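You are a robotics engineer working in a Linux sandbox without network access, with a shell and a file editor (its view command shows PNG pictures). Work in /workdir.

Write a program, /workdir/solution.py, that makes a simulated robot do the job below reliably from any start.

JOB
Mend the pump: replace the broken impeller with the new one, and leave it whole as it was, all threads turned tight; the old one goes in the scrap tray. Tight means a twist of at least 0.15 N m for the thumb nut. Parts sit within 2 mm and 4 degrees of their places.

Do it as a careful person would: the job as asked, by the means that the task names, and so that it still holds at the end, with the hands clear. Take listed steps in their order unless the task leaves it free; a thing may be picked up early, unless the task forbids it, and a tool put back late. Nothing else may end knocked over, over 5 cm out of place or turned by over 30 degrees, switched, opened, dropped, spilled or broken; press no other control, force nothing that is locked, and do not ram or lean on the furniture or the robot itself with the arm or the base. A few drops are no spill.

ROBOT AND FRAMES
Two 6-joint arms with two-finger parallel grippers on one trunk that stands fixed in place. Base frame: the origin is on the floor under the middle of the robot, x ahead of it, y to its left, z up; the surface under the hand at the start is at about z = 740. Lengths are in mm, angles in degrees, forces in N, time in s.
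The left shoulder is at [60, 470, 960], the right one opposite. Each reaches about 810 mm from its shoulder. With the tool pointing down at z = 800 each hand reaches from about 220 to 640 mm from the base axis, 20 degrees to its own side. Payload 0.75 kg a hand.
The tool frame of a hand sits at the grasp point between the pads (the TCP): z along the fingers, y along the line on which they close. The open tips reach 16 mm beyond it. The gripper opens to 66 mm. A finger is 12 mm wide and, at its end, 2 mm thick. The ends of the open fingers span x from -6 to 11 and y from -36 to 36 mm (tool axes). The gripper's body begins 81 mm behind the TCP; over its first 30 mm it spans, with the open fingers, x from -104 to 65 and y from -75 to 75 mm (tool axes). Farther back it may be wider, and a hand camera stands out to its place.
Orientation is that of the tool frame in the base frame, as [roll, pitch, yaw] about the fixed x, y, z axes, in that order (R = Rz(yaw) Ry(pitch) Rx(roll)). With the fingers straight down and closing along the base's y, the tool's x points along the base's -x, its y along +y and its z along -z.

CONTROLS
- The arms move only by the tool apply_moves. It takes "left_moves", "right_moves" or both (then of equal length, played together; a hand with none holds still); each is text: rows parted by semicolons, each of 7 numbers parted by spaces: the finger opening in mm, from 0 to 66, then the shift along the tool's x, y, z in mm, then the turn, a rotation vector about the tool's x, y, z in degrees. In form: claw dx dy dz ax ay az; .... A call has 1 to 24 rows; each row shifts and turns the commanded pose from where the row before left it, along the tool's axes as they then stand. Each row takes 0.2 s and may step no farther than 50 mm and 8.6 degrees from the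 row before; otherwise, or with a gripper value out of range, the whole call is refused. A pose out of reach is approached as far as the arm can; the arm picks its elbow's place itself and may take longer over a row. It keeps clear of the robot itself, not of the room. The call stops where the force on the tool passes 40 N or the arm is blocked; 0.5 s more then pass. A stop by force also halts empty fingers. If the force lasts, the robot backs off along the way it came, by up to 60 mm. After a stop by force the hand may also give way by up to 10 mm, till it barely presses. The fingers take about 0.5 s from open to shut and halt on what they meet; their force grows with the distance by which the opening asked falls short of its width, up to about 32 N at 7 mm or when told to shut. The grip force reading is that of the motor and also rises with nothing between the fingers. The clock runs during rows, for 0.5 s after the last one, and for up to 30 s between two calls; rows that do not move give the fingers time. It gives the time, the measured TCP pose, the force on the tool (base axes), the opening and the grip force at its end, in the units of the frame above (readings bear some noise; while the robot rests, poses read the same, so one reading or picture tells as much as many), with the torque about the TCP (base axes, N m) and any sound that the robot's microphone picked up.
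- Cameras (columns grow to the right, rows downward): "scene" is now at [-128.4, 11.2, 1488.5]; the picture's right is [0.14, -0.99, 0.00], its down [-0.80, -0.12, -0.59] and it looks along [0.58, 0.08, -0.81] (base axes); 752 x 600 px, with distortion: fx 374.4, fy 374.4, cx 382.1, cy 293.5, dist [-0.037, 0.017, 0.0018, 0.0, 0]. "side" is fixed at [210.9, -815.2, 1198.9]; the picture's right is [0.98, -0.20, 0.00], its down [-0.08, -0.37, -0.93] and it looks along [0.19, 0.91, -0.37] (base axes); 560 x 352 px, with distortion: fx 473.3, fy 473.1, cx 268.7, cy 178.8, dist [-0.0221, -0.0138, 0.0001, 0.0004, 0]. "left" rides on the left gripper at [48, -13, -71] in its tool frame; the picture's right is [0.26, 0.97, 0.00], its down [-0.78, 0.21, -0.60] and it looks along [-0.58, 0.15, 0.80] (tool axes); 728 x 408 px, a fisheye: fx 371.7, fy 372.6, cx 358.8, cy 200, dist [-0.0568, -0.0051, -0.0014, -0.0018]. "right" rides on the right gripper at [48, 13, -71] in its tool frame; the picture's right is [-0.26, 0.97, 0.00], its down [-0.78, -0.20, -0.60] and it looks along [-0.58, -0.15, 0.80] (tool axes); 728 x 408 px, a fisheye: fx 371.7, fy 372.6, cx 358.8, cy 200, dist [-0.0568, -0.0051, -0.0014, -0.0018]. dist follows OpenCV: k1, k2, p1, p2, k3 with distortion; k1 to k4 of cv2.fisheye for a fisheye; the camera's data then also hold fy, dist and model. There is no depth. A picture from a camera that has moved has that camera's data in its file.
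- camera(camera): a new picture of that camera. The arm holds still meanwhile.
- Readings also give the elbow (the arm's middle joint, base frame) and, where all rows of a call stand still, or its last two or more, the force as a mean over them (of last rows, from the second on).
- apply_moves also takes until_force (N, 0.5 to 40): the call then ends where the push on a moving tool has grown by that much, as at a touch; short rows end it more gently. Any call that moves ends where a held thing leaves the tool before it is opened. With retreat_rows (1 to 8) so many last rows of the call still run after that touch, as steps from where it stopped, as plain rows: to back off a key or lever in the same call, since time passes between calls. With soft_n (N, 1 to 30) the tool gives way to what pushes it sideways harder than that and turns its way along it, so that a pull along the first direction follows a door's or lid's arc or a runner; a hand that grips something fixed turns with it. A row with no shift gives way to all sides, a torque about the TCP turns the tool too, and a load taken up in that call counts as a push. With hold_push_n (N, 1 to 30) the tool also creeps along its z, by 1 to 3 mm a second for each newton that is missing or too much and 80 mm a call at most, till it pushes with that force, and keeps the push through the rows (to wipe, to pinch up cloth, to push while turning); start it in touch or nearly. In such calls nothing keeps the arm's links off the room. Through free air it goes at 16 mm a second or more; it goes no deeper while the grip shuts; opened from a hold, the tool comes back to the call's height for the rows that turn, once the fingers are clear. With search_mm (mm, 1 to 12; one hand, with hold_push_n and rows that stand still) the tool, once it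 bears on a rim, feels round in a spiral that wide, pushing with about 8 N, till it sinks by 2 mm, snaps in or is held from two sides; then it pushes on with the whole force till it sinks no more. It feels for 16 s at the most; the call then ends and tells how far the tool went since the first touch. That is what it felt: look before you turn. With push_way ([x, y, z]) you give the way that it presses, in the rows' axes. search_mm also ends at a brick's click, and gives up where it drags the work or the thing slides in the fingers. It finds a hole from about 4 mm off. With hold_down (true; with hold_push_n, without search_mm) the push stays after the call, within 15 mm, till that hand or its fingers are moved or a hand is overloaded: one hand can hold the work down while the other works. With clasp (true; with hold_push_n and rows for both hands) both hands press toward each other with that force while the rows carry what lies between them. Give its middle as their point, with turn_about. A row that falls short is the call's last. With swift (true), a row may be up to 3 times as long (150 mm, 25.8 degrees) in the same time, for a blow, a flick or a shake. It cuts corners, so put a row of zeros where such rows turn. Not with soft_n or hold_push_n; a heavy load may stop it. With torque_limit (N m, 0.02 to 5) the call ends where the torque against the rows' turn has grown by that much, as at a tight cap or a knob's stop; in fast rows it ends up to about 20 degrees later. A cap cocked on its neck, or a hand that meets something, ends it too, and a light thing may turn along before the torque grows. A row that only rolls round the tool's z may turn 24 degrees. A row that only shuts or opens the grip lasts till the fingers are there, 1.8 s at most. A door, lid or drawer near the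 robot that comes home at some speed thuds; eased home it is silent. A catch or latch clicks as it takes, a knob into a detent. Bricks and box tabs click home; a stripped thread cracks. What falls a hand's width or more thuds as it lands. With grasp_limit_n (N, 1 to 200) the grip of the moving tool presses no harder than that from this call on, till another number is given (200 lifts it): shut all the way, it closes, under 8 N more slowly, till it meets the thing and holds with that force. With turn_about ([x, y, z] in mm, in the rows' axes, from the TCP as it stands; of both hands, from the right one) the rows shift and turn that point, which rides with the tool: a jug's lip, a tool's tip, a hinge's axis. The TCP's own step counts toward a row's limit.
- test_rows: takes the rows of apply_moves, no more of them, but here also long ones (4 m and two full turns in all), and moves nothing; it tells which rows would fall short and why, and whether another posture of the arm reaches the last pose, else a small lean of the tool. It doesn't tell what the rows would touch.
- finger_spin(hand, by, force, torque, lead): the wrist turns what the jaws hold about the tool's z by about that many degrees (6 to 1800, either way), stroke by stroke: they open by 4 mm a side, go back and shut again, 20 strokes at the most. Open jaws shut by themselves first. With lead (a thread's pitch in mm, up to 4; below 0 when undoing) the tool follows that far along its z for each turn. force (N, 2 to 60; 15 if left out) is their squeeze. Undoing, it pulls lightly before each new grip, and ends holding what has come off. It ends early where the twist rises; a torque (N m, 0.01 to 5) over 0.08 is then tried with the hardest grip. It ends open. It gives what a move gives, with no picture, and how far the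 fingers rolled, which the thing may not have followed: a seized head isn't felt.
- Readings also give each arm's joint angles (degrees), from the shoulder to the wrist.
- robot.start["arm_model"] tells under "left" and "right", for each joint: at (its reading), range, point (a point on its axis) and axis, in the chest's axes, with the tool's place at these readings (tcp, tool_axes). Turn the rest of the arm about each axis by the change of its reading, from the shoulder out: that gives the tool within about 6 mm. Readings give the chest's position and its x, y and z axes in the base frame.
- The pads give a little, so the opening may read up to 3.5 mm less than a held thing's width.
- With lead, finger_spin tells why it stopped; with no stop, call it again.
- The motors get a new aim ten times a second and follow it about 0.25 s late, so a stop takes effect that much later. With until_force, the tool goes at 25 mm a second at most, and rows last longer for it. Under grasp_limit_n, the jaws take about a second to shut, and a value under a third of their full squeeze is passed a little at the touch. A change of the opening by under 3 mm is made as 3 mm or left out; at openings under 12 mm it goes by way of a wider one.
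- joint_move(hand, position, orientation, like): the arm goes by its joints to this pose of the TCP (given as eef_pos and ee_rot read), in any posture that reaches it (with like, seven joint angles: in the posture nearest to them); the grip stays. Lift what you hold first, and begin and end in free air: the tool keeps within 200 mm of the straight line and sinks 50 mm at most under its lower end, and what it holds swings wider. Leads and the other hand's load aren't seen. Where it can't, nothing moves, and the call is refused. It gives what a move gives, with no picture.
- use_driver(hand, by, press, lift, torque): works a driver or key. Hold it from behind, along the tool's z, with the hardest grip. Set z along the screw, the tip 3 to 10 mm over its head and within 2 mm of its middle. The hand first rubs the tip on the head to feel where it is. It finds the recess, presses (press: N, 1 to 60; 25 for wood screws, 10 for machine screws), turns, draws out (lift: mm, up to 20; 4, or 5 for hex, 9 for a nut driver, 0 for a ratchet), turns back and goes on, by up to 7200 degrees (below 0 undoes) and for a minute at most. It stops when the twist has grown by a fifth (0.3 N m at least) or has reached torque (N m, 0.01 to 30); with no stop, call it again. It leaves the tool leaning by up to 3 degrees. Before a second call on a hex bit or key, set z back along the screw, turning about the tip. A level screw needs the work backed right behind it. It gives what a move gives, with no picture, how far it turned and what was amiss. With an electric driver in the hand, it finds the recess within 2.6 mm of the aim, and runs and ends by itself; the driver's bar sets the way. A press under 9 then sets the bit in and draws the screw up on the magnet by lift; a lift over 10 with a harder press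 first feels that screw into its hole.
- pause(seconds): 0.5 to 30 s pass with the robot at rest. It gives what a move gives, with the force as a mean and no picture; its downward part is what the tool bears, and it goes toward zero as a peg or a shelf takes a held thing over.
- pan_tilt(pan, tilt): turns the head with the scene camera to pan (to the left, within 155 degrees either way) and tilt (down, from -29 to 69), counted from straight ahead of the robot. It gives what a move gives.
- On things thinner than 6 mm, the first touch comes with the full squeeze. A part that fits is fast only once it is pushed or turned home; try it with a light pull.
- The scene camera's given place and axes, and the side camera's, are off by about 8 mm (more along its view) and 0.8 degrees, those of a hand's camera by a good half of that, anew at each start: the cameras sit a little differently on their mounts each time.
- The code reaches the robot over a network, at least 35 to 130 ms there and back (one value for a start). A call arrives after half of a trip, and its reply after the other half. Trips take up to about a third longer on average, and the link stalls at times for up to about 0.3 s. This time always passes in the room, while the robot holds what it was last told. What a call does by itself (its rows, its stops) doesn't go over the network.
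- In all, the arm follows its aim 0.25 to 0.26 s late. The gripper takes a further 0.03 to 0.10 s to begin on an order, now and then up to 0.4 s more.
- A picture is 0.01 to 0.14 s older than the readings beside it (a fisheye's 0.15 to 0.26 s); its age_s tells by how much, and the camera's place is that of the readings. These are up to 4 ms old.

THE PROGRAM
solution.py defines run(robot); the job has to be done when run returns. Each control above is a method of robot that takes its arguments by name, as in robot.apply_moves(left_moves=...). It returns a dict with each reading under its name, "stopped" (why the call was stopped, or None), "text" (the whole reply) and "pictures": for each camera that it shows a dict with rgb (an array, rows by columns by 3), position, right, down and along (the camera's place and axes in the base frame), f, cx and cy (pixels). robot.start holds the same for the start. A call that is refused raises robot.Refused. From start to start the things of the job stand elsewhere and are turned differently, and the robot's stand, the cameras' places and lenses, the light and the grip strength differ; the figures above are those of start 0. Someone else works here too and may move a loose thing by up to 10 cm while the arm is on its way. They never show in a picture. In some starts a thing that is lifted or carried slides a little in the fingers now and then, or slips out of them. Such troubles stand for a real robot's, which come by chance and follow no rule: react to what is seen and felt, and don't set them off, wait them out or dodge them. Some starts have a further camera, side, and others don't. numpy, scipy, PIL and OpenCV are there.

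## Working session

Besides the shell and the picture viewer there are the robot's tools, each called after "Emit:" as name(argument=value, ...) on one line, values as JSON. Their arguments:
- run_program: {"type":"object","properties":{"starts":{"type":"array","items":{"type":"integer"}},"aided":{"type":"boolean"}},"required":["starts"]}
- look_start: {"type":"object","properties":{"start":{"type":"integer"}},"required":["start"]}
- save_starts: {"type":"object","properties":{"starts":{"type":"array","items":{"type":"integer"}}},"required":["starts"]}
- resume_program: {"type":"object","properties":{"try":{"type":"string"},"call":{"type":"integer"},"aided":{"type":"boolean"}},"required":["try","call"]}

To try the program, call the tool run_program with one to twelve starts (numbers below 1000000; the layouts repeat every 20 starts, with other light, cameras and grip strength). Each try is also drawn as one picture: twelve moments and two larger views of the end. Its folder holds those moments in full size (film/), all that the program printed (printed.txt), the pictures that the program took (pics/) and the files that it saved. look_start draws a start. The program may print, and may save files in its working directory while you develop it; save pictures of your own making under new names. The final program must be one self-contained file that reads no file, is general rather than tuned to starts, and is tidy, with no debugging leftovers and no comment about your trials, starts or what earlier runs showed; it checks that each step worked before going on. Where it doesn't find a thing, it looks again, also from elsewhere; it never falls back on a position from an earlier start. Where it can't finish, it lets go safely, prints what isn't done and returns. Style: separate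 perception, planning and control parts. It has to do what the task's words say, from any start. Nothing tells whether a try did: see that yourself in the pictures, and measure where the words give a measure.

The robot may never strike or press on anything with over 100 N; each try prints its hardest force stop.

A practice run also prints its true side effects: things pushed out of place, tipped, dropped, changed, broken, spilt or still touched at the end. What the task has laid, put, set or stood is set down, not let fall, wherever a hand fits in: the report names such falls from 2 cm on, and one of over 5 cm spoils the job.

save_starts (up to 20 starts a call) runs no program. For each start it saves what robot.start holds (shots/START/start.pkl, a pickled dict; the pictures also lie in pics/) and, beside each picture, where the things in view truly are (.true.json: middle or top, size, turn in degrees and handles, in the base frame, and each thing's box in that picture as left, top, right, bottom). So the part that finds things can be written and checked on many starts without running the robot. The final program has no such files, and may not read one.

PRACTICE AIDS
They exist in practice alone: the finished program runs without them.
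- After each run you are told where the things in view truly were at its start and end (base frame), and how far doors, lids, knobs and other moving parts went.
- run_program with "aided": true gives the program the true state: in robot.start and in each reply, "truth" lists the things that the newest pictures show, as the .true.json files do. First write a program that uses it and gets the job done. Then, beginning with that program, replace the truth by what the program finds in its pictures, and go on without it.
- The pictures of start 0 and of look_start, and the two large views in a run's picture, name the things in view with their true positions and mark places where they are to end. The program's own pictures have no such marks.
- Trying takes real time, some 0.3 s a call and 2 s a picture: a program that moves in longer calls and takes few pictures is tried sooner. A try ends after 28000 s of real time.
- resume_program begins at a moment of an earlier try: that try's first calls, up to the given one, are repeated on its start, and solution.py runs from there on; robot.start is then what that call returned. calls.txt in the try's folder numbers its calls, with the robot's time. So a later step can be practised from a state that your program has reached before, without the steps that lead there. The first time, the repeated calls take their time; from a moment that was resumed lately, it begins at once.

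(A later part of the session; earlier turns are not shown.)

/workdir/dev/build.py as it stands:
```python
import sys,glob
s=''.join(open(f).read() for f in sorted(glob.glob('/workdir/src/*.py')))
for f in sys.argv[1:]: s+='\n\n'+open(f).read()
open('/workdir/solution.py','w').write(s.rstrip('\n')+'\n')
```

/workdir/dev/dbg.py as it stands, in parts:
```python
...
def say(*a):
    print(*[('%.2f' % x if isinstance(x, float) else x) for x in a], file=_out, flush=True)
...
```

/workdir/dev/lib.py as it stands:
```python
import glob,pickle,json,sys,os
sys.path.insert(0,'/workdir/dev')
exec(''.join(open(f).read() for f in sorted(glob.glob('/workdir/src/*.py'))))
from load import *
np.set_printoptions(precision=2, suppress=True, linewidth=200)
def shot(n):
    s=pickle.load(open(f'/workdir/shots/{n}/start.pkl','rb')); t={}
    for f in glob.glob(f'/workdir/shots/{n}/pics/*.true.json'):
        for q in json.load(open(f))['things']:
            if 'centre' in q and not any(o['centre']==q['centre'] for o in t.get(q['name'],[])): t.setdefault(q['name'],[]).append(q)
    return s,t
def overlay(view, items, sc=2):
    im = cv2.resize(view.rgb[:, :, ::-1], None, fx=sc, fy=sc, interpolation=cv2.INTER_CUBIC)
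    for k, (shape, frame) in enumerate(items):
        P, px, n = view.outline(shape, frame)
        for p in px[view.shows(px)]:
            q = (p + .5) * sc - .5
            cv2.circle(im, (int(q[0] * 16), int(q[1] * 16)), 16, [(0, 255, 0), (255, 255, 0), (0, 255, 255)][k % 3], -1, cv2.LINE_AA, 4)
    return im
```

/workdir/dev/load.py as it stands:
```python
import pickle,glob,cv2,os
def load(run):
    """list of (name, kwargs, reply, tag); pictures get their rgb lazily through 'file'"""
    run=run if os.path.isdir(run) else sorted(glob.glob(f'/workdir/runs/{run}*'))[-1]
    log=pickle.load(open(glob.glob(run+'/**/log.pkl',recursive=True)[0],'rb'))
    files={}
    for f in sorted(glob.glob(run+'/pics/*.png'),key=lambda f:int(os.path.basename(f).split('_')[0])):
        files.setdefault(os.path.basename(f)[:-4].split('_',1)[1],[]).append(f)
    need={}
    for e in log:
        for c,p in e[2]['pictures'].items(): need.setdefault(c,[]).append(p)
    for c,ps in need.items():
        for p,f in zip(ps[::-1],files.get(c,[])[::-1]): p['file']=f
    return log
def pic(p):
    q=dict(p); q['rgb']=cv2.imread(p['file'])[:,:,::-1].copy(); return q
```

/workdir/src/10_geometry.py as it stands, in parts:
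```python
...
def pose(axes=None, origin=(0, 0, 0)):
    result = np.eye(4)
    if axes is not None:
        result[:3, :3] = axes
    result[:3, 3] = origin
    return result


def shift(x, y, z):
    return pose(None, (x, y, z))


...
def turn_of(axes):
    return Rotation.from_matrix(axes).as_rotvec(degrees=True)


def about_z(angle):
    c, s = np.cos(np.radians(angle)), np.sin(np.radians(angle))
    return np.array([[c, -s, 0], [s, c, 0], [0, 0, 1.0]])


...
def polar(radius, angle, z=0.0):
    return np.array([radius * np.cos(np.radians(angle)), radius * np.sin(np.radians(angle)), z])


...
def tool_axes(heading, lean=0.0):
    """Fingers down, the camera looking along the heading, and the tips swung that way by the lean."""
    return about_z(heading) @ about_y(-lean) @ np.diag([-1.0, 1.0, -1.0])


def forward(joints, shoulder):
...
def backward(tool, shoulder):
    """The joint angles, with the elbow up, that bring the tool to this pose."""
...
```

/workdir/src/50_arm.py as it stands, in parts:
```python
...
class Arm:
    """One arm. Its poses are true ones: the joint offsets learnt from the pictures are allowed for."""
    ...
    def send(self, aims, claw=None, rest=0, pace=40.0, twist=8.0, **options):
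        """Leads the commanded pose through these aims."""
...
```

```bash
cd /workdir && cat > dev/t1.py <<'E'
from lib import *
np.set_printoptions(precision=2,suppress=True,linewidth=200,formatter={'float':'{:5.2f}'.format})
def jac(q,sh):
    T=forward(q,sh); J=[]
    for e in np.eye(6):
        U=forward(q+e*.01,sh); J.append(np.r_[(U[:3,3]-T[:3,3])/1000,np.radians(turn_of(U[:3,:3]@T[:3,:3].T))]/np.radians(.01))
    return np.array(J).T
for run,side in (('007_start0','right'),('007_start1','left')):
    rec=pickle.load(open(f'runs/{run}/rec.pkl','rb')); sh=np.array([60,-470 if side=='right' else 470,960])
    r=[x for x in rec if x[0]==side]; q0=r[0][2]; print(q0)
    for s,t,c,m,F,T,rest in r[2:36]:
        tau=jac(m,sh).T@np.r_[F,T]; C,M=forward(c,sh),forward(m,sh)
        print('%5.1f'%t,m-q0,c-m,'tau',-tau,'dpos',about_z(-q0[0])@(C[:3,3]-M[:3,3]))
E
python3 dev/t1.py
```

```text
[50.00 38.05 65.66  0.00 76.28  0.00]
  7.2 [ 0.22 -0.53  0.00  0.10  0.02  0.29] [-0.22  0.53 -0.00 -0.10 -0.02 -0.29] tau [-0.21  1.05  0.58 -0.20 -0.08 -0.10] dpos [-0.16 -2.14 -4.40]
  8.7 [ 0.20 -0.44 -0.07  0.10  0.12  0.27] [-0.20  0.44  0.07 -0.10 -0.12 -0.27] tau [-0.31  0.65  0.35 -0.21 -0.08 -0.10] dpos [-0.15 -2.00 -4.10]
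  9.5 [ 0.17 -0.19 -0.12  0.10  0.21  0.25] [-0.05  0.39 -0.08  0.02 -0.09 -0.05] tau [-0.30  0.39 -1.05 -0.11 -0.98  0.00] dpos [ 0.50 -0.39 -2.86]
 10.3 [ 0.16  0.01 -0.09  0.41  0.18  0.26] [ 0.08  0.39 -0.31 -0.17  0.06  0.14] tau [-0.21 -0.43 -2.07 -0.05 -1.41 -0.04] dpos [ 1.05  0.09 -1.72]
 11.1 [ 0.17  0.05 -0.16  0.41  0.21  0.27] [ 0.19  0.55 -0.44 -0.05  0.15  0.33] tau [ 0.56  0.34 -1.14  0.29 -1.13  0.02] dpos [ 1.24  1.45 -2.38]
 11.9 [ 0.17  0.14  0.00  0.72  0.05  0.50] [ 0.31  0.66 -0.80 -0.24  0.43  0.30] tau [ 0.07 -0.05 -1.72  0.12 -1.32  0.10] dpos [ 1.90  1.78 -1.44]
 12.7 [ 0.18  0.16 -0.02  0.72  0.05  0.61] [ 0.42  0.84 -0.98 -0.12  0.55  0.39] tau [ 0.34  0.71 -0.97  0.29 -1.16  0.13] dpos [ 2.22  3.14 -2.11]
 13.4 [ 0.31  0.89 -0.63  0.73  0.63  0.85] [ 0.41  0.31 -0.57 -0.01  0.09  0.35] tau [ 0.81 -0.94 -3.30  0.46 -2.09  0.07] dpos [ 2.15  3.40  0.23]
 14.2 [ 0.57  1.08 -0.93  0.74  0.74  1.11] [ 0.27  0.32 -0.47  0.10  0.10  0.29] tau [ 0.10 -0.64 -2.85  0.12 -1.90  0.09] dpos [ 1.63  2.63 -0.34]
 15.0 [ 0.61  1.47 -1.32  0.96  1.23  1.20] [ 0.35  0.13 -0.28  0.00 -0.27  0.40] tau [-0.26 -0.98 -2.89  0.08 -1.79  0.13] dpos [ 2.13  2.98  0.30]
 15.8 [ 0.62  1.48 -1.34  0.96  1.24  1.21] [ 0.34  0.12 -0.26  0.00 -0.28  0.39] tau [ 0.04 -0.17 -2.17  0.13 -1.63  0.09] dpos [ 2.05  2.92  0.30]
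 16.6 [ 0.63  1.44 -1.28  0.96  1.11  1.23] [ 0.33  0.16 -0.32  0.00 -0.15  0.37] tau [ 0.01 -0.40 -2.01  0.12 -1.41  0.08] dpos [ 1.90  2.79  0.30]
 17.4 [ 0.64  1.46 -1.32  0.95  1.14  1.13] [ 0.32  0.14 -0.28  0.01 -0.18  0.47] tau [ 0.03 -0.63 -2.14  0.14 -1.36  0.09] dpos [ 1.82  2.72  0.20]
 18.1 [ 0.64  1.50 -1.39  0.96  1.27  1.14] [ 0.20 -0.10 -0.01 -0.12 -0.43  0.26] tau [ 0.19 -0.73 -1.80  0.17 -1.05  0.04] dpos [ 1.59  1.28  0.86]
 19.1 [ 0.66  1.47 -1.21  0.94  0.42  1.24] [ 0.06 -0.27  0.01 -0.22  0.30 -0.04] tau [-0.03  0.88  2.56 -0.01  1.55 -0.03] dpos [-0.94 -0.24  2.23]
 19.9 [ 0.65  1.45 -1.08  0.95  0.41  1.23] [-0.05 -0.45  0.08 -0.35  0.19 -0.23] tau [-0.00 -0.21  1.02  0.01  0.95 -0.01] dpos [-0.75 -1.57  3.39]
 20.7 [ 0.61  1.44 -1.06  0.84  0.41  0.91] [-0.13 -0.64  0.26 -0.36  0.07 -0.11] tau [-0.03  0.89  2.60 -0.19  1.62 -0.13] dpos [-1.08 -2.29  4.06]
 21.5 [ 0.59  1.46 -0.74  0.84  0.27  0.60] [-0.23 -0.86  0.14 -0.48  0.09  0.00] tau [-0.04  0.30  2.63 -0.16  1.89 -0.11] dpos [-0.41 -3.59  6.52]
 22.3 [ 0.38  1.46 -0.76  0.83  0.39  0.39] [-0.14 -1.06  0.36 -0.59 -0.15  0.01] tau [-0.22 -0.04  2.02 -0.25  1.69 -0.11] dpos [-0.52 -3.18  7.08]
 23.1 [ 0.38  1.36 -0.70  0.32  0.33  0.41] [-0.26 -1.16  0.50 -0.20 -0.21 -0.21] tau [ 0.23  0.30  2.91 -0.01  2.08 -0.06] dpos [-0.92 -2.90  7.24]
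 23.8 [ 0.39  1.32 -0.67  0.21  0.34  0.44] [-0.39 -1.32  0.67 -0.21 -0.34 -0.44] tau [-0.46 -0.33  2.20 -0.32  1.89 -0.09] dpos [-1.18 -4.04  7.70]
 24.6 [ 0.24  0.87 -0.46  0.11  0.09  0.32] [-0.36 -1.07  0.66 -0.23 -0.21 -0.52] tau [-0.36  0.18  3.05 -0.22  2.27 -0.11] dpos [-1.81 -3.80  5.66]
 25.4 [ 0.09  0.79 -0.28  0.10 -0.01  0.16] [-0.33 -1.19  0.68 -0.34 -0.23 -0.56] tau [-0.48  0.31  3.12 -0.32  2.25 -0.07] dpos [-1.78 -3.90  6.51]
 26.2 [-0.14  0.58 -0.17  0.10  0.09 -0.07] [-0.22 -1.18  0.77 -0.46 -0.45 -0.53] tau [ 0.13  0.31  3.25 -0.05  2.38 -0.10] dpos [-1.48 -3.38  5.97]
 27.0 [-0.19  0.12  0.39 -0.10 -0.41 -0.56] [-0.29 -0.92  0.41 -0.38 -0.07 -0.24] tau [-0.09  0.46  3.07 -0.13  2.16 -0.08] dpos [-1.26 -3.71  5.62]
 27.8 [-0.27  0.03  0.54 -0.21 -0.08 -0.72] [-0.33 -1.03  0.46 -0.39 -0.52 -0.28] tau [-0.31 -1.12  0.04 -0.26  0.62 -0.09] dpos [ 0.16 -4.07  6.28]
 28.5 [-0.30 -0.08  0.46 -0.41 -0.29 -0.70] [-0.42 -1.12  0.74 -0.31 -0.43 -0.50] tau [-0.30  0.16  3.09 -0.32  2.31 -0.16] dpos [-1.49 -4.51  5.63]
 29.3 [-0.60 -0.15  0.57 -0.41 -0.34 -1.00] [-0.24 -1.25  0.83 -0.43 -0.50 -0.40] tau [-0.41 -0.09  2.66 -0.28  2.07 -0.09] dpos [-1.59 -3.38  6.28]
 30.1 [-0.72 -0.76  1.33 -0.50 -0.98 -1.59] [-0.24 -0.84  0.27 -0.46  0.02 -0.01] tau [-0.67  0.78  3.38 -0.40  2.20 -0.12] dpos [-1.02 -3.52  5.63]
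 30.9 [-0.74 -0.78  1.36 -0.50 -0.99 -1.62] [-0.22 -0.82  0.24 -0.46  0.03  0.02] tau [-0.64  0.30  2.98 -0.34  2.13 -0.10] dpos [-0.93 -3.32  5.63]
 31.7 [-0.75 -0.79  1.38 -0.50 -1.00 -1.62] [-0.21 -0.81  0.22 -0.46  0.04  0.02] tau [-0.20  0.62  3.24 -0.18  2.17 -0.09] dpos [-0.85 -3.25  5.63]
 32.5 [-0.76 -0.81  1.41 -0.50 -1.01 -1.63] [-0.20 -0.79  0.19 -0.46  0.05  0.03] tau [-0.31  0.33  2.80 -0.20  1.98 -0.09] dpos [-0.78 -3.19  5.63]
 33.2 [-0.75 -0.83  1.43 -0.52 -0.51 -1.43] [ 0.15 -0.17 -0.43 -0.08 -0.09  0.43] tau [ 0.01 -1.03 -2.03  0.10 -1.03  0.10] dpos [ 2.45  0.98  3.58]
 34.0 [-0.76 -0.88  1.47 -0.52 -0.60 -1.43] [ 0.16 -0.12 -0.47 -0.08  0.00  0.43] tau [ 0.34 -0.71 -1.67  0.22 -0.89  0.10] dpos [ 2.31  1.00  3.38]
[-50.00 63.83 19.63 -0.00 91.54 -0.00]
 95.5 [ 0.20  1.00 -2.28  0.23  1.18 -0.29] [-0.20 -1.00  2.28 -0.23 -1.18  0.29] tau [-0.09  0.79  0.14 -0.01 -0.36  0.06] dpos [-1.80 -2.87 -1.90]
 97.1 [ 0.19  0.96 -2.11  0.23  1.05 -0.30] [-0.19 -0.96  2.11 -0.23 -1.05  0.30] tau [ 0.21  0.74 -0.08  0.11 -0.63  0.08] dpos [-1.81 -2.73 -1.40]
 97.9 [ 0.19  0.94 -2.04  0.22  1.00 -0.20] [-0.07 -0.74  1.84 -0.10 -0.88  0.40] tau [ 0.18  0.24 -1.00  0.11 -1.52  0.08] dpos [-1.76 -1.08 -2.19]
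 98.7 [ 0.19  2.02 -3.51  0.19  2.28  0.10] [ 0.05 -1.62  3.11  0.05 -2.04  0.30] tau [-0.15 -1.76 -3.19  0.02 -3.22  0.03] dpos [-0.73  0.67  0.31]
 99.6 [ 0.20  1.79 -3.05  0.18  1.96  0.31] [ 0.16 -1.19  2.45  0.18 -1.60  0.29] tau [ 0.35 -0.03 -0.75  0.19 -1.07  0.10] dpos [-0.70  2.32 -0.68]
100.4 [ 0.21  1.76 -2.94  0.47  1.68  0.43] [ 0.27 -0.96  2.14  0.01 -1.20  0.37] tau [ 0.37  1.13  0.86  0.20  0.36  0.07] dpos [-1.35  2.85 -1.48]
101.2 [ 0.35  1.88 -3.16  0.56  1.77  0.58] [ 0.25 -0.88  2.16  0.04 -1.17  0.42] tau [ 0.13  1.54  1.10  0.08  0.41  0.06] dpos [-1.53  2.71 -2.37]
102.0 [ 0.33  1.89 -3.09  1.05  1.69  0.69] [ 0.39 -0.69  1.89 -0.33 -0.97  0.51] tau [-0.29 -0.02 -0.84 -0.04 -1.15  0.06] dpos [-1.60  2.87 -2.97]
102.8 [ 0.48  2.13 -3.01  1.15  1.77  0.84] [ 0.36 -0.73  1.61 -0.31 -0.93  0.56] tau [ 0.47  0.16 -0.23  0.20 -0.48  0.11] dpos [-0.94  2.66 -1.06]
103.7 [ 0.65  2.27 -3.25  1.13  1.77  1.01] [ 0.31 -0.67  1.65 -0.17 -0.81  0.59] tau [ 0.40  1.30  0.15  0.21 -0.75  0.07] dpos [-1.50  2.57 -1.95]
104.5 [ 0.68  3.21 -4.60  1.12  2.95  1.56] [ 0.28 -1.61  3.00 -0.16 -1.99  0.04] tau [-0.02 -1.64 -2.89  0.08 -2.92  0.06] dpos [-0.49  2.37  0.85]
105.3 [ 0.69  3.26 -4.69  1.12  2.99  1.57] [ 0.27 -1.66  3.09 -0.16 -2.03  0.03] tau [ 0.15 -2.03 -3.15  0.17 -3.02  0.07] dpos [-0.56  2.29  0.85]
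106.1 [ 0.69  3.32 -4.82  1.11  3.07  1.58] [ 0.27 -1.72  3.22 -0.15 -2.11  0.02] tau [-0.17 -1.54 -2.79  0.03 -2.88  0.07] dpos [-0.62  2.22  0.75]
106.9 [ 0.71  3.26 -4.67  1.12  2.89  1.49] [ 0.13 -1.86  3.27 -0.28 -2.05 -0.09] tau [ 0.07 -0.32 -0.54  0.06 -0.58 -0.10] dpos [-0.89  0.40  1.84]
107.8 [ 0.70  3.26 -4.76  1.13  2.97  1.28] [ 0.02 -2.06  3.56 -0.41 -2.25 -0.08] tau [ 0.21 -1.64 -2.03  0.10 -1.72 -0.11] dpos [-0.82 -1.18  2.43]
108.6 [ 0.68  2.87 -3.01  1.13  1.62  1.24] [-0.08 -1.87  2.01 -0.53 -1.02 -0.24] tau [-0.47  1.03  1.69 -0.21  1.60 -0.04] dpos [-0.92 -2.63  8.53]
109.4 [ 0.67  2.92 -3.14  1.13  1.69  1.23] [-0.19 -2.12  2.34 -0.65 -1.21 -0.43] tau [ 0.04  1.66  2.83 -0.10  2.76 -0.08] dpos [-1.02 -4.22  9.42]
110.2 [ 0.66  3.31 -4.32  0.64  2.79  1.10] [-0.30 -2.71  3.72 -0.28 -2.43 -0.50] tau [-0.29 -1.47 -1.45 -0.18 -0.97 -0.12] dpos [-0.28 -4.03  8.32]
111.1 [ 0.61  2.70 -3.11  0.34  1.70  0.93] [-0.37 -2.30  2.71 -0.10 -1.46 -0.53] tau [ 0.13  1.45  2.67 -0.03  2.70 -0.07] dpos [-1.16 -4.20  9.31]
111.9 [ 0.51  2.60 -2.73  0.25  1.52  0.82] [-0.39 -2.40  2.53 -0.13 -1.40 -0.62] tau [-0.64  1.06  2.92 -0.29  3.29 -0.04] dpos [-0.83 -4.47 11.31]
112.9 [ 0.27  2.36 -1.88  0.30  0.92  0.08] [-0.27 -2.36  1.88 -0.30 -0.92 -0.08] tau [ 0.01  1.19  3.22 -0.03  3.56 -0.09] dpos [-0.73 -3.77 14.30]
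113.7 [ 0.17  2.03 -1.45  0.21  0.72 -0.12] [-0.29 -2.23  1.65 -0.33 -0.84 -0.08] tau [ 0.25  1.60  3.55  0.10  3.69 -0.01] dpos [-0.47 -4.12 14.19]
114.5 [ 0.06  1.94 -1.23  0.02  0.69 -0.24] [-0.30 -2.34  1.63 -0.26 -0.93 -0.16] tau [-0.19 -0.13  1.31 -0.14  1.89 -0.07] dpos [-0.06 -3.96 15.39]
115.3 [-0.03  2.16 -1.78 -0.08  1.33 -0.43] [-0.33 -2.76  2.38 -0.28 -1.69 -0.17] tau [-0.76 -2.14 -0.91 -0.35  0.28 -0.09] dpos [ 0.61 -4.41 15.78]
116.2 [-0.21  1.28 -0.53 -0.16  0.15 -0.62] [-0.27 -2.08  1.33 -0.32 -0.63 -0.18] tau [-0.36  1.95  3.79 -0.17  3.71 -0.05] dpos [-0.51 -3.88 14.28]
117.0 [-0.36  1.29 -0.61 -0.15  0.42 -0.76] [-0.24 -2.29  1.61 -0.45 -1.02 -0.24] tau [-0.51 -0.56  1.12 -0.23  1.89 -0.07] dpos [ 0.12 -4.05 14.98]
117.8 [-0.55  1.45 -1.26 -0.14  1.01 -0.95] [-0.17 -2.65  2.46 -0.58 -1.73 -0.25] tau [-0.28 -1.90 -0.99 -0.13 -0.01 -0.05] dpos [ 0.29 -3.83 14.27]
118.6 [-0.53  1.33 -1.06 -0.64  0.72 -0.95] [-0.31 -2.73  2.46 -0.20 -1.56 -0.45] tau [-0.48  0.43  2.45 -0.21  2.99 -0.06] dpos [-0.31 -3.90 15.07]
119.5 [-0.68  1.35 -1.38 -0.62  0.91 -1.20] [-0.28 -2.95  2.98 -0.34 -1.87 -0.40] tau [-0.18  0.97  2.91 -0.12  3.27 -0.04] dpos [-0.63 -4.08 14.56]
120.3 [-0.73  1.17 -1.12 -0.62  0.74 -1.15] [-0.23 -2.77  2.72 -0.34 -1.70 -0.45] tau [-0.16  0.76  2.82 -0.11  3.26 -0.11] dpos [-0.60 -3.58 14.06]
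121.2 [-0.72  1.09 -1.01 -0.62  0.70 -1.14] [-0.24 -2.69  2.61 -0.34 -1.66 -0.46] tau [-0.40  0.31  2.45 -0.22  3.07 -0.07] dpos [-0.44 -3.70 13.86]
122.0 [-0.73  1.11 -1.05 -0.62  0.74 -1.15] [-0.23 -2.71  2.65 -0.34 -1.70 -0.45] tau [-0.36  1.15  2.87 -0.20  3.07 -0.05] dpos [-0.46 -3.56 13.76]
122.9 [-0.73  1.11 -1.07 -0.42  0.64 -1.14] [ 0.13 -2.11  2.07 -0.18 -1.24  0.14] tau [-0.05  0.21  1.23  0.09  1.52  0.01] dpos [-0.50  0.65 10.78]
123.8 [-0.72  1.17 -1.20 -0.42  0.73 -1.13] [ 0.12 -2.17  2.20 -0.18 -1.33  0.13] tau [ 0.14 -0.54  0.28  0.10  0.78  0.03] dpos [-0.57  0.57 10.58]
```

```bash
cd /workdir && cat > dev/t2.py <<'E'
from lib import *
np.set_printoptions(precision=2,suppress=True,linewidth=200,formatter={'float':'{:6.2f}'.format})
log=load('006_start0'); sh=np.array(log[0][2]['chest position'])+log[0][2]['arm_model']['right']['point'][1]
for n,kw,r,tag in log[:40]:
    if 'right_eef_pos' not in r: continue
    T=pose(Rotation.from_euler('xyz',r['right_ee_rot'],degrees=True).as_matrix(),r['right_eef_pos']); q=backward(T,sh); j=np.array(r['right_joint angles'])
    mine=np.array([-j[0],j[1],j[3],j[4],j[5],j[6]])
    print(r['right_eef_pos'],r['right_ee_rot'],j,q-mine*[-1,1,1,-1,1,-1]*[1,1,1,1,1,1])
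print(log[5][2]['pictures'], log[3][2]['pictures'])
E
python3 dev/t2.py
```

```text
[274.8, -90.5, 1071.6] [-179.1, -0.6, -179.6] [ 60.50  16.60   0.00  65.60   0.10  99.00  60.00] [ -0.05  11.20 -11.20   0.17  -0.12 120.05]
[275.1, -90.8, 1071.6] [-179.0, -0.5, -179.6] [ 60.50  16.60   0.00  65.60   0.00  98.90  60.00] [ -0.05  11.20 -11.20  -0.07   0.02 120.04]
[275.1, -90.8, 1071.6] [-179.0, -0.5, -179.6] [ 60.50  16.60   0.00  65.60   0.00  98.90  60.00] [ -0.05  11.20 -11.20  -0.07   0.02 120.04]
[351.6, -326.1, 999.3] [-180.0, -1.3, -179.8] [ 25.90  -4.40   0.00 106.80   0.60  78.80  25.60] [  0.01  11.24 -11.18   1.18  -0.09  51.19]
[351.4, -326.2, 999.3] [-180.0, -1.3, -179.8] [ 25.90  -4.40   0.00 106.90   0.60  78.70  25.60] [  0.01  11.19 -11.23   1.18   0.01  51.19]
[304.4, -48.9, 948.9] [179.8, -1.3, -120.9] [ 59.80  28.40   0.00  70.60   0.20  82.30   0.60] [ -0.03  11.24 -11.23   0.42  -0.01   1.24]
[352.1, -44.5, 900.0] [179.7, -2.1, -69.9] [ 56.10  37.00   0.00  65.30  -1.60  79.20 -53.70] [  0.01  11.25 -11.22  -3.15  -0.05 -107.37]
[291.8, -10.1, 899.6] [-177.3, 0.6, -170.1] [ 64.00  37.10   0.00  65.30  -2.10  79.40  54.50] [  0.04  11.20 -11.21  -4.20   0.05 109.07]
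[328.8, -44.9, 871.8] [-178.9, 2.6, 120.0] [ 58.40  36.40   0.00  72.00  -1.80  73.80 118.80] [ -0.02  11.24 -11.21  -3.64  -0.01 237.76]
[329.6, -43.4, 858.0] [179.9, 1.8, 120.0] [ 58.30  36.70   0.00  74.30  -1.70  69.80 118.90] [  0.04  11.25 -11.31  -3.44   0.03 237.85]
[328.6, -48.2, 852.3] [-179.6, 2.1, 119.9] [ 58.20  36.70   0.00  75.40  -1.70  69.20 118.80] [ -0.04  11.19 -11.13  -3.48  -0.01 237.72]
[328.6, -48.5, 852.0] [-179.5, 2.1, 119.9] [ 58.20  36.70   0.00  75.50  -1.70  69.20 118.80] [ -0.07  11.23 -11.23  -3.43   0.04 237.67]
[328.5, -48.8, 851.6] [-179.4, 2.2, 119.9] [ 58.10  36.70   0.00  75.60  -1.70  69.20 118.80] [  0.04  11.29 -11.36  -3.47   0.14 237.69]
[328.4, -49.1, 851.3] [-179.4, 2.2, 119.9] [ 58.10  36.70   0.00  75.60  -1.70  69.20 118.80] [  0.03  11.26 -11.23  -3.47   0.05 237.69]
[328.9, -49.1, 851.1] [178.0, -0.7, -1.7] [ 58.10  36.70   0.00  75.70  -1.70  69.00 -119.60] [ -0.04  11.19 -11.18  -3.43  -0.03 -239.19]
[328.3, -52.2, 848.9] [-179.0, 2.4, 120.2] [ 57.90  36.70   0.00  76.20  -1.70  69.10 118.30] [  0.05  11.23 -11.28  -3.47   0.06 236.73]
[324.8, -49.6, 849.2] [177.5, -0.2, -1.7] [ 58.40  36.70   0.00  76.00  -1.60  69.20 -119.40] [ -0.04  11.31 -11.29  -3.12   0.15 -238.78]
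[326.1, -50.7, 850.2] [-179.0, 2.4, 120.5] [ 58.30  36.60   0.00  76.10  -1.80  69.30 118.40] [ -0.04  11.24 -11.28  -3.57   0.05 236.83]
[327.4, -50.2, 850.7] [177.7, -0.5, -1.6] [ 58.10  36.60   0.00  76.00  -1.80  69.10 -119.70] [  0.03  11.24 -11.28  -3.50   0.09 -239.33]
[327.1, -52.0, 850.3] [-178.9, 2.5, 120.1] [ 58.10  36.60   0.00  76.10  -1.80  69.40 118.70] [ -0.01  11.22 -11.27  -3.60   0.10 237.38]
[326.4, -50.4, 850.3] [177.6, -0.4, -1.8] [ 58.20  36.60   0.00  76.00  -1.70  69.20 -119.40] [  0.00  11.23 -11.19  -3.35   0.04 -238.78]
[326.7, -52.0, 850.8] [-178.8, 2.5, 120.0] [ 58.10  36.60   0.00  76.00  -1.70  69.60 118.70] [  0.01  11.20 -11.23  -3.45   0.08 237.48]
[326.4, -50.5, 851.0] [177.6, -0.2, -1.6] [ 58.10  36.50   0.00  76.00  -1.50  69.40 -119.70] [  0.03  11.32 -11.32  -2.98   0.07 -239.43]
[326.9, -52.1, 851.3] [-178.8, 2.5, 120.1] [ 58.10  36.50   0.00  76.00  -1.70  69.70 118.60] [ -0.01  11.27 -11.27  -3.45   0.04 237.25]
[326.1, -50.8, 851.7] [177.5, -0.2, -1.5] [ 58.20  36.50   0.00  75.90  -1.60  69.60 -119.80] [ -0.04  11.24 -11.22  -3.13   0.04 -239.58]
[326.4, -51.6, 851.9] [-178.8, 2.4, 119.9] [ 58.10  36.50   0.00  75.90  -1.60  69.80 118.80] [  0.03  11.22 -11.21  -3.25  -0.01 237.65]
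[326.4, -50.7, 852.7] [177.5, -0.4, -1.8] [ 58.20  36.50   0.00  75.80  -1.70  69.70 -119.50] [  0.00  11.15 -11.15  -3.40  -0.02 -238.87]
[326.6, -51.0, 852.8] [-179.0, 2.4, 120.4] [ 58.20  36.40   0.00  75.80  -1.70  69.70 118.40] [ -0.01  11.24 -11.15  -3.47   0.03 236.85]
[326.5, -50.9, 853.2] [177.4, -0.4, -1.8] [ 58.20  36.40   0.00  75.80  -1.80  69.90 -119.40] [  0.00  11.25 -11.25  -3.55  -0.04 -238.76]
[326.3, -51.7, 853.4] [-178.8, 2.5, 120.4] [ 58.20  36.40   0.00  75.80  -1.70  70.10 118.30] [ -0.03  11.20 -11.20  -3.46  -0.06 236.73]
{} {'left': {'position': array([307.30, 313.50, 1070.80]), 'right': array([ -0.26,   0.97,   0.01]), 'down': array([  0.79,   0.20,   0.58]), 'along': array([  0.56,   0.16,  -0.81]), 'f': 371.7, 'cx': 358.8, 'cy': 200.0, 'fy': 372.6, 'dist': array([ -0.06,  -0.01,  -0.00,  -0.00]), 'model': 'fisheye', 'age_s': 0.236, 'file': '/workdir/runs/006_start0/pics/003_left.png'}}
```

```bash
cd /workdir && cat > dev/e4.py <<'E'
def run(robot):
    A = Arm(robot, 'right'); az = 50
    T = pose(tool_axes(az, 0), A.shoulder * (1, 1, 0) + polar(520, az, 900))
    A.send([T], rest=2); q0 = backward(T, A.shoulder); E = np.eye(6)
    np.set_printoptions(formatter={'float':'{:5.2f}'.format})
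    def go(dq, kick=0):
        aims = [forward(q0 + dq, A.shoulder)]
        if kick: aims = [forward(q0 + dq + E[5] * 6, A.shoulder)] + aims
        A.send(aims); say('%5.1f' % A.reply['time'], dq, A.joints - q0, 'dp', about_z(-az) @ (A.read[:3, 3] - T[:3, 3]))
    go(E[0] * 0); go(E[0] * 0)
    for kick in (0, 1):
        for j in (0, 1, 4):
            say('joint', j, 'kick', kick)
            for s in (0.1, .2, .3, .4, .5, .6, .8, 1.0, 1.2, 0.6, 0, 0): go(E[j] * s, kick)
E
python3 dev/build.py dev/dbg.py dev/e4.py
```

```text
(no output)
```

Emit:
run_program(starts=[0])

```text
start 0: the program ran to its end; ended at 69 s after 75 calls; force stops 0; side effects: none; picture: runs/008_start0/film.png
truly, at the start (base frame, mm): pump motor middle [335.0, 4.0, 784.0], turned -74.0 degrees; pump cover middle [347.0, 5.0, 835.0], turned -74.0 degrees; new impeller middle [309.0, 265.0, 757.0], turned 24.0 degrees; thumb nut middle [385.0, 18.0, 831.0], turned -74.0 degrees; thumb nut middle [301.0, 43.0, 831.0], turned -74.0 degrees; thumb nut middle [327.0, -47.0, 831.0], turned -74.0 degrees; broken impeller middle [334.0, 5.0, 822.0], turned -74.0 degrees; scrap tray top [509.0, -221.0, 744.0], turned 78.0 degrees; brown parts board middle [379.0, 228.0, 749.0], turned -91.0 degrees; scrap tray middle [509.0, -221.0, 755.0], turned -102.0 degrees; folded work shorts middle [412.0, 537.0, 764.0], turned -89.0 degrees; folded work shorts middle [402.0, 532.0, 748.0], turned -91.0 degrees; blue work shorts middle [714.0, 286.0, 774.0], its own corners (two of the hem, then the upper outer ends) [[668.0, 296.0, 741.0], [677.0, 167.0, 741.0], [781.0, 168.0, 745.0], [807.0, 316.0, 742.0]], the middle of its top edge [734.0, 211.0, 741.0], 18% lying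 open; black plug middle [310.0, -418.0, 770.0], turned -90.0 degrees; green plug middle [348.0, -418.0, 770.0], turned -90.0 degrees
truly, at the end (base frame, mm): pump motor middle [335.0, 4.0, 784.0], turned -74.0 degrees; pump cover middle [347.0, 5.0, 835.0], turned -74.0 degrees; new impeller middle [309.0, 265.0, 757.0], turned 24.0 degrees; thumb nut middle [385.0, 18.0, 831.0], turned -74.0 degrees; thumb nut middle [301.0, 43.0, 831.0], turned -74.0 degrees; thumb nut middle [327.0, -47.0, 831.0], turned -74.0 degrees; scrap tray top [509.0, -221.0, 744.0], turned 78.0 degrees; scrap tray middle [509.0, -221.0, 755.0], turned -102.0 degrees; brown parts board middle [379.0, 228.0, 749.0], turned -91.0 degrees; pump leaflet middle [718.0, -102.0, 873.0], turned -90.0 degrees; brown plug middle [386.0, -418.0, 770.0], turned -90.0 degrees; blue plug middle [424.0, -418.0, 770.0], turned -90.0 degrees; green plug middle [348.0, -418.0, 770.0], turned -90.0 degrees; black plug middle [310.0, -418.0, 770.0], turned -90.0 degrees; folded work shorts middle [412.0, 537.0, 764.0], turned -89.0 degrees; folded work shorts middle [402.0, 532.0, 748.0], turned -91.0 degrees
```

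```bash
cd /workdir && cat runs/008_start0/dev.txt
```

```text
  3.2 [ 0.00  0.00  0.00  0.00  0.00  0.00] [ 0.22 -0.48  0.57  0.00  0.20  0.32] dp [-2.88  1.96  1.40]
  4.0 [ 0.00  0.00  0.00  0.00  0.00  0.00] [ 0.22 -0.45  0.52  0.00  0.23  0.31] dp [-2.73  1.95  1.40]
joint 0 kick 0
  4.8 [ 0.10  0.00  0.00  0.00  0.00  0.00] [ 0.22 -0.25  0.25  0.00  0.20  0.32] dp [-1.60  1.99  1.00]
  5.5 [ 0.20  0.00  0.00  0.00  0.00  0.00] [ 0.22 -0.30  0.32  0.00  0.08  0.32] dp [-1.45  1.98  1.10]
  6.3 [ 0.30  0.00  0.00  0.00  0.00  0.00] [ 0.23 -0.24  0.21  0.00  0.23  0.23] dp [-1.52  2.05  1.10]
  7.1 [ 0.40  0.00  0.00  0.00  0.00  0.00] [ 0.22 -0.21  0.20  0.00  0.11  0.22] dp [-1.10  2.02  0.90]
  7.9 [ 0.50  0.00  0.00  0.00  0.00  0.00] [ 0.23 -0.19  0.17  0.00  0.13  0.23] dp [-1.02  2.08  0.90]
  8.7 [ 0.60  0.00  0.00  0.00  0.00  0.00] [ 0.24 -0.16  0.06  0.00  0.19  0.24] dp [-0.80  2.13  1.10]
  9.7 [ 0.80  0.00  0.00  0.00  0.00  0.00] [ 0.53 -0.11 -0.00  0.00  0.11  0.23] dp [-0.29  4.79  1.00]
 10.4 [ 1.00  0.00  0.00  0.00  0.00  0.00] [ 0.60 -0.07 -0.03  0.00  0.10  0.20] dp [-0.16  5.41  0.80]
 11.2 [ 1.20  0.00  0.00  0.00  0.00  0.00] [ 0.94 -0.07 -0.07 -0.00  0.14  0.24] dp [-0.17  8.54  1.00]
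 12.0 [ 0.60  0.00  0.00  0.00  0.00  0.00] [ 0.96 -0.17  0.13 -0.00 -0.16  0.26] dp [ 0.06  8.73  0.90]
 12.8 [ 0.00  0.00  0.00  0.00  0.00  0.00] [ 0.20 -0.08 -0.02  0.31 -0.00 -0.07] dp [ 0.18  2.83  0.80]
 13.6 [ 0.00  0.00  0.00  0.00  0.00  0.00] [ 0.18 -0.07 -0.01  0.31 -0.02 -0.09] dp [ 0.17  2.69  0.70]
joint 1 kick 0
 14.4 [ 0.00  0.10  0.00  0.00  0.00  0.00] [ 0.18 -0.07  0.00  0.31 -0.04 -0.09] dp [ 0.17  2.69  0.60]
 15.1 [ 0.00  0.20  0.00  0.00  0.00  0.00] [ 0.17 -0.06  0.02  0.31 -0.15 -0.10] dp [ 0.52  2.59  0.50]
 15.9 [ 0.00  0.30  0.00  0.00  0.00  0.00] [ 0.18 -0.01  0.08  0.31  0.03 -0.09] dp [-0.47  2.67 -0.30]
 16.7 [ 0.00  0.40  0.00  0.00  0.00  0.00] [ 0.17  0.10  0.07  0.31  0.04 -0.09] dp [-0.55  2.61 -1.20]
 17.5 [ 0.00  0.50  0.00  0.00  0.00  0.00] [ 0.16  0.29 -0.00  0.31  0.11 -0.11] dp [-0.70  2.48 -2.60]
 18.3 [ 0.00  0.60  0.00  0.00  0.00  0.00] [ 0.14  0.28  0.05  0.31 -0.13 -0.12] dp [-0.07  2.35 -2.80]
 19.1 [ 0.00  0.80  0.00  0.00  0.00  0.00] [ 0.13  0.71 -0.02  0.31  0.31 -0.13] dp [-1.79  2.22 -6.30]
 19.9 [ 0.00  1.00  0.00  0.00  0.00  0.00] [ 0.13  0.69  0.00  0.31  0.10 -0.13] dp [-1.15  2.23 -6.30]
 20.6 [ 0.00  1.20  0.00  0.00  0.00  0.00] [ 0.16  0.97 -0.07  0.10  0.01 -0.06] dp [-0.76  1.77 -8.40]
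 21.4 [ 0.00  0.60  0.00  0.00  0.00  0.00] [ 0.12  1.05 -0.58  0.10  0.84 -0.10] dp [-1.36  1.40 -6.50]
 22.2 [ 0.00  0.00  0.00  0.00  0.00  0.00] [ 0.12  1.02 -0.44  0.10  0.02 -0.00] dp [ 0.84  1.42 -7.00]
 23.0 [ 0.00  0.00  0.00  0.00  0.00  0.00] [ 0.11  1.02 -0.37  0.10 -0.05 -0.01] dp [ 0.76  1.36 -7.40]
joint 4 kick 0
 23.8 [ 0.00  0.00  0.00  0.00  0.10  0.00] [ 0.11  0.99 -0.31  0.10 -0.08 -0.01] dp [ 0.62  1.37 -7.40]
 24.6 [ 0.00  0.00  0.00  0.00  0.20  0.00] [ 0.10  0.90 -0.24  0.10  0.84 -0.02] dp [-2.80  1.24 -6.90]
 25.3 [ 0.00  0.00  0.00  0.00  0.30  0.00] [ 0.09  0.92 -0.38  0.10  0.96 -0.03] dp [-2.59  1.15 -6.40]
 26.1 [ 0.00  0.00  0.00  0.00  0.40  0.00] [ 0.11  0.94 -0.48  0.10  0.93 -0.01] dp [-2.08  1.32 -6.10]
 27.0 [ 0.00  0.00  0.00  0.00  0.50  0.00] [ 0.11  0.97 -0.55  0.10  0.99 -0.01] dp [-1.94  1.31 -5.90]
 27.8 [ 0.00  0.00  0.00  0.00  0.60  0.00] [ 0.10  0.90 -0.44  0.10  0.74 -0.02] dp [-1.52  1.27 -5.90]
 28.6 [ 0.00  0.00  0.00  0.00  0.80  0.00] [ 0.10  0.89 -0.41  0.10  0.73 -0.03] dp [-1.59  1.21 -5.90]
 29.4 [ 0.00  0.00  0.00  0.00  1.00  0.00] [ 0.08  0.90 -0.40  0.10  1.31 -0.04] dp [-3.67  1.04 -6.00]
 30.1 [ 0.00  0.00  0.00  0.00  1.20  0.00] [ 0.07  0.88 -0.39  0.10  1.21 -0.05] dp [-3.38  1.01 -5.90]
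 30.9 [ 0.00  0.00  0.00  0.00  0.60  0.00] [ 0.07  0.91 -0.45  0.10  1.24 -0.05] dp [-3.24  1.00 -5.90]
 31.7 [ 0.00  0.00  0.00  0.00  0.00  0.00] [ 0.08  0.84 -0.44  0.10  0.60 -0.04] dp [-0.96  1.08 -5.40]
 32.5 [ 0.00  0.00  0.00  0.00  0.00  0.00] [ 0.08  0.84 -0.45  0.10  0.61 -0.04] dp [-0.96  1.08 -5.30]
joint 0 kick 1
 33.5 [ 0.10  0.00  0.00  0.00  0.00  0.00] [ 0.08  0.86 -0.51  0.11  0.65  0.45] dp [-0.82  1.07 -5.20]
 34.5 [ 0.20  0.00  0.00  0.00  0.00  0.00] [ 0.09  0.79 -0.43  0.11  0.53  0.26] dp [-0.75  1.13 -5.00]
 35.5 [ 0.30  0.00  0.00  0.00  0.00  0.00] [ 0.08  0.82 -0.49  0.11  0.57  0.26] dp [-0.61  1.12 -4.90]
 36.4 [ 0.40  0.00  0.00  0.00  0.00  0.00] [ 0.10  0.79 -0.46  0.11  0.47  0.38] dp [-0.38  1.32 -4.80]
 37.4 [ 0.50  0.00  0.00  0.00  0.00  0.00] [ 0.11  0.83 -0.55  0.11  0.52  0.49] dp [-0.16  1.37 -4.70]
 38.4 [ 0.60  0.00  0.00  0.00  0.00  0.00] [ 0.25  0.84 -0.52  0.11  0.18  0.43] dp [ 0.87  2.63 -5.00]
 39.5 [ 0.80  0.00  0.00  0.00  0.00  0.00] [ 0.56  0.77 -0.45  0.11  0.48  0.44] dp [-0.44  5.44 -4.70]
 40.5 [ 1.00  0.00  0.00  0.00  0.00  0.00] [ 0.57  0.75 -0.40  0.10  0.15  0.25] dp [ 0.49  5.57 -4.80]
 41.5 [ 1.20  0.00  0.00  0.00  0.00  0.00] [ 0.92  0.75 -0.40  0.01  0.24  0.62] dp [ 0.10  8.37 -4.80]
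 42.4 [ 0.60  0.00  0.00  0.00  0.00  0.00] [ 0.96  0.75 -0.43  0.21  0.18  0.62] dp [ 0.48  9.47 -4.60]
 43.5 [ 0.00  0.00  0.00  0.00  0.00  0.00] [ 0.15  0.73 -0.42  0.31  0.19  0.29] dp [ 0.50  2.44 -4.50]
 44.5 [ 0.00  0.00  0.00  0.00  0.00  0.00] [ 0.16  0.69 -0.22  0.21  0.43  0.51] dp [-1.22  2.17 -5.10]
joint 1 kick 1
 45.5 [ 0.00  0.10  0.00  0.00  0.00  0.00] [ 0.16  0.70 -0.28  0.21  0.38  0.41] dp [-0.80  2.13 -4.90]
 46.5 [ 0.00  0.20  0.00  0.00  0.00  0.00] [ 0.16  0.73 -0.35  0.01  0.33  0.56] dp [-0.29  1.52 -4.80]
 47.5 [ 0.00  0.30  0.00  0.00  0.00  0.00] [ 0.16  0.79 -0.46  0.01  0.47  0.75] dp [-0.36  1.46 -4.80]
 48.5 [ 0.00  0.40  0.00  0.00  0.00  0.00] [ 0.15  0.77 -0.43  0.21  0.36  0.50] dp [-0.10  2.07 -4.80]
 49.4 [ 0.00  0.50  0.00  0.00  0.00  0.00] [ 0.14  0.76 -0.43  0.21  0.47  0.50] dp [-0.46  2.03 -4.70]
 50.4 [ 0.00  0.60  0.00  0.00  0.00  0.00] [ 0.14  0.78 -0.46  0.21  0.48  0.49] dp [-0.39  1.96 -4.70]
 51.4 [ 0.00  0.80  0.00  0.00  0.00  0.00] [ 0.12  0.71 -0.35  0.21  0.23  0.57] dp [ 0.02  1.78 -4.70]
 52.4 [ 0.00  1.00  0.00  0.00  0.00  0.00] [ 0.13  1.19 -0.68  0.11  0.69  0.41] dp [-0.57  1.54 -7.30]
 53.6 [ 0.00  1.20  0.00  0.00  0.00  0.00] [ 0.14  1.16 -0.53  0.10  0.37  0.12] dp [-0.13  1.65 -7.80]
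 54.5 [ 0.00  0.60  0.00  0.00  0.00  0.00] [ 0.11  1.26 -0.58  0.11  0.42  0.58] dp [-0.16  1.37 -8.50]
 55.5 [ 0.00  0.00  0.00  0.00  0.00  0.00] [ 0.12  1.28 -0.63  0.11  0.45  0.39] dp [-0.08  1.43 -8.40]
 56.5 [ 0.00  0.00  0.00  0.00  0.00  0.00] [ 0.12  1.27 -0.65 -0.09  0.48  0.74] dp [-0.07  0.79 -8.20]
joint 4 kick 1
 57.6 [ 0.00  0.00  0.00  0.00  0.10  0.00] [ 0.09  1.19 -0.52  0.32  0.63  0.42] dp [-1.11  1.88 -8.10]
 58.6 [ 0.00  0.00  0.00  0.00  0.20  0.00] [ 0.10  1.20 -0.62  0.01  0.41  0.59] dp [ 0.09  0.92 -7.80]
 59.6 [ 0.00  0.00  0.00  0.00  0.30  0.00] [ 0.09  1.20 -0.62  0.01  0.52  0.39] dp [-0.27  0.88 -7.70]
 60.6 [ 0.00  0.00  0.00  0.00  0.40  0.00] [ 0.10  1.13 -0.52  0.01  0.49  0.30] dp [-0.55  0.90 -7.60]
 61.5 [ 0.00  0.00  0.00  0.00  0.50  0.00] [ 0.10  1.17 -0.61  0.01  0.64  0.49] dp [-0.70  0.92 -7.50]
 62.5 [ 0.00  0.00  0.00  0.00  0.60  0.00] [ 0.09  1.13 -0.45  0.02  0.62  0.69] dp [-1.34  0.90 -7.90]
 63.5 [ 0.00  0.00  0.00  0.00  0.80  0.00] [ 0.09  1.07 -0.32  0.01  0.66  0.39] dp [-1.98  0.89 -8.00]
 64.5 [ 0.00  0.00  0.00  0.00  1.00  0.00] [ 0.11  1.00 -0.23  0.02  1.53  0.50] dp [-5.37  1.04 -7.80]
 65.7 [ 0.00  0.00  0.00  0.00  1.20  0.00] [ 0.10  1.02 -0.31  0.03  1.58  0.70] dp [-5.23  1.03 -7.60]
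 66.7 [ 0.00  0.00  0.00  0.00  0.60  0.00] [ 0.05  1.04 -0.41  0.11  0.97  0.33] dp [-2.62  0.87 -7.30]
 67.7 [ 0.00  0.00  0.00  0.00  0.00  0.00] [ 0.09  0.97 -0.33 -0.08  0.46  0.91] dp [-1.15  0.53 -7.10]
 68.7 [ 0.00  0.00  0.00  0.00  0.00  0.00] [ 0.06  0.94 -0.29  0.11  0.24  0.53] dp [-0.55  0.90 -7.10]
```

```bash
cd /workdir
cat > dev/e4.py <<'E'
def run(robot):
    np.set_printoptions(formatter={'float':'{:5.2f}'.format})
    rng = np.random.default_rng(0)
    for side, r in (('right', 520), ('left', 580)):
        A = Arm(robot, side); az = -50 * A.sign
        T = pose(tool_axes(az, 0), A.shoulder * (1, 1, 0) + polar(r, az, 900))
        A.send([T], rest=2); E = np.eye(6); R = about_z(az)
        def rep(G, tag): say(tag, '%5.1f' % A.reply['time'], backward(G, A.shoulder) - A.joints, 'dp', R.T @ (A.read[:3, 3] - G[:3, 3]), 'rot', R.T @ turn_of(A.read[:3, :3] @ G[:3, :3].T))
        for back, pace in (((0, 12, 0), 6), ((0, 12, 0), 2), ((0, 0, 20), 10), ((0, 0, 20), 3), ((0, 12, 20), 8), ((12, 12, 20), 8)):
            say(side, back, pace)
            for k in range(5):
                G = shift(*rng.normal(0, 1.5, 3)) @ T
                A.send([shift(*(R @ back)) @ G], rest=1, pace=12); A.send([G], pace=pace); rep(G, ' ')
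        A.send([pose(tool_axes(0), (330, A.sign * 330, 1000))])
E
python3 dev/build.py dev/dbg.py dev/e4.py
```

```text
(no output)
```

Emit:
run_program(starts=[0], aided=true)

```text
start 0: the program ran to its end; ended at 166 s after 124 calls; force stops 0; side effects: none; picture: runs/009_start0/film.png
truly, at the start (base frame, mm): pump motor middle [335.0, 4.0, 784.0], turned -74.0 degrees; pump cover middle [347.0, 5.0, 835.0], turned -74.0 degrees; new impeller middle [309.0, 265.0, 757.0], turned 24.0 degrees; thumb nut middle [385.0, 18.0, 831.0], turned -74.0 degrees; thumb nut middle [301.0, 43.0, 831.0], turned -74.0 degrees; thumb nut middle [327.0, -47.0, 831.0], turned -74.0 degrees; broken impeller middle [334.0, 5.0, 822.0], turned -74.0 degrees; scrap tray top [509.0, -221.0, 744.0], turned 78.0 degrees; brown parts board middle [379.0, 228.0, 749.0], turned -91.0 degrees; scrap tray middle [509.0, -221.0, 755.0], turned -102.0 degrees; folded work shorts middle [412.0, 537.0, 764.0], turned -89.0 degrees; folded work shorts middle [402.0, 532.0, 748.0], turned -91.0 degrees; blue work shorts middle [714.0, 286.0, 774.0], its own corners (two of the hem, then the upper outer ends) [[668.0, 296.0, 741.0], [677.0, 167.0, 741.0], [781.0, 168.0, 745.0], [807.0, 316.0, 742.0]], the middle of its top edge [734.0, 211.0, 741.0], 18% lying open; black plug middle [310.0, -418.0, 770.0], turned -90.0 degrees; green plug middle [348.0, -418.0, 770.0], turned -90.0 degrees
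truly, at the end (base frame, mm): pump motor middle [335.0, 4.0, 784.0], turned -74.0 degrees; pump cover middle [347.0, 5.0, 835.0], turned -74.0 degrees; new impeller middle [309.0, 265.0, 757.0], turned 24.0 degrees; thumb nut middle [385.0, 18.0, 831.0], turned -74.0 degrees; thumb nut middle [301.0, 43.0, 831.0], turned -74.0 degrees; thumb nut middle [327.0, -47.0, 831.0], turned -74.0 degrees; scrap tray top [509.0, -221.0, 744.0], turned 78.0 degrees; black plug middle [310.0, -418.0, 770.0], turned -90.0 degrees; green plug middle [348.0, -418.0, 770.0], turned -90.0 degrees; brown plug middle [386.0, -418.0, 770.0], turned -90.0 degrees; blue plug middle [424.0, -418.0, 770.0], turned -90.0 degrees; brown parts board middle [379.0, 228.0, 749.0], turned -91.0 degrees; folded work shorts middle [412.0, 537.0, 764.0], turned -89.0 degrees; scrap tray middle [509.0, -221.0, 755.0], turned -102.0 degrees; folded work shorts middle [402.0, 532.0, 748.0], turned -91.0 degrees
```

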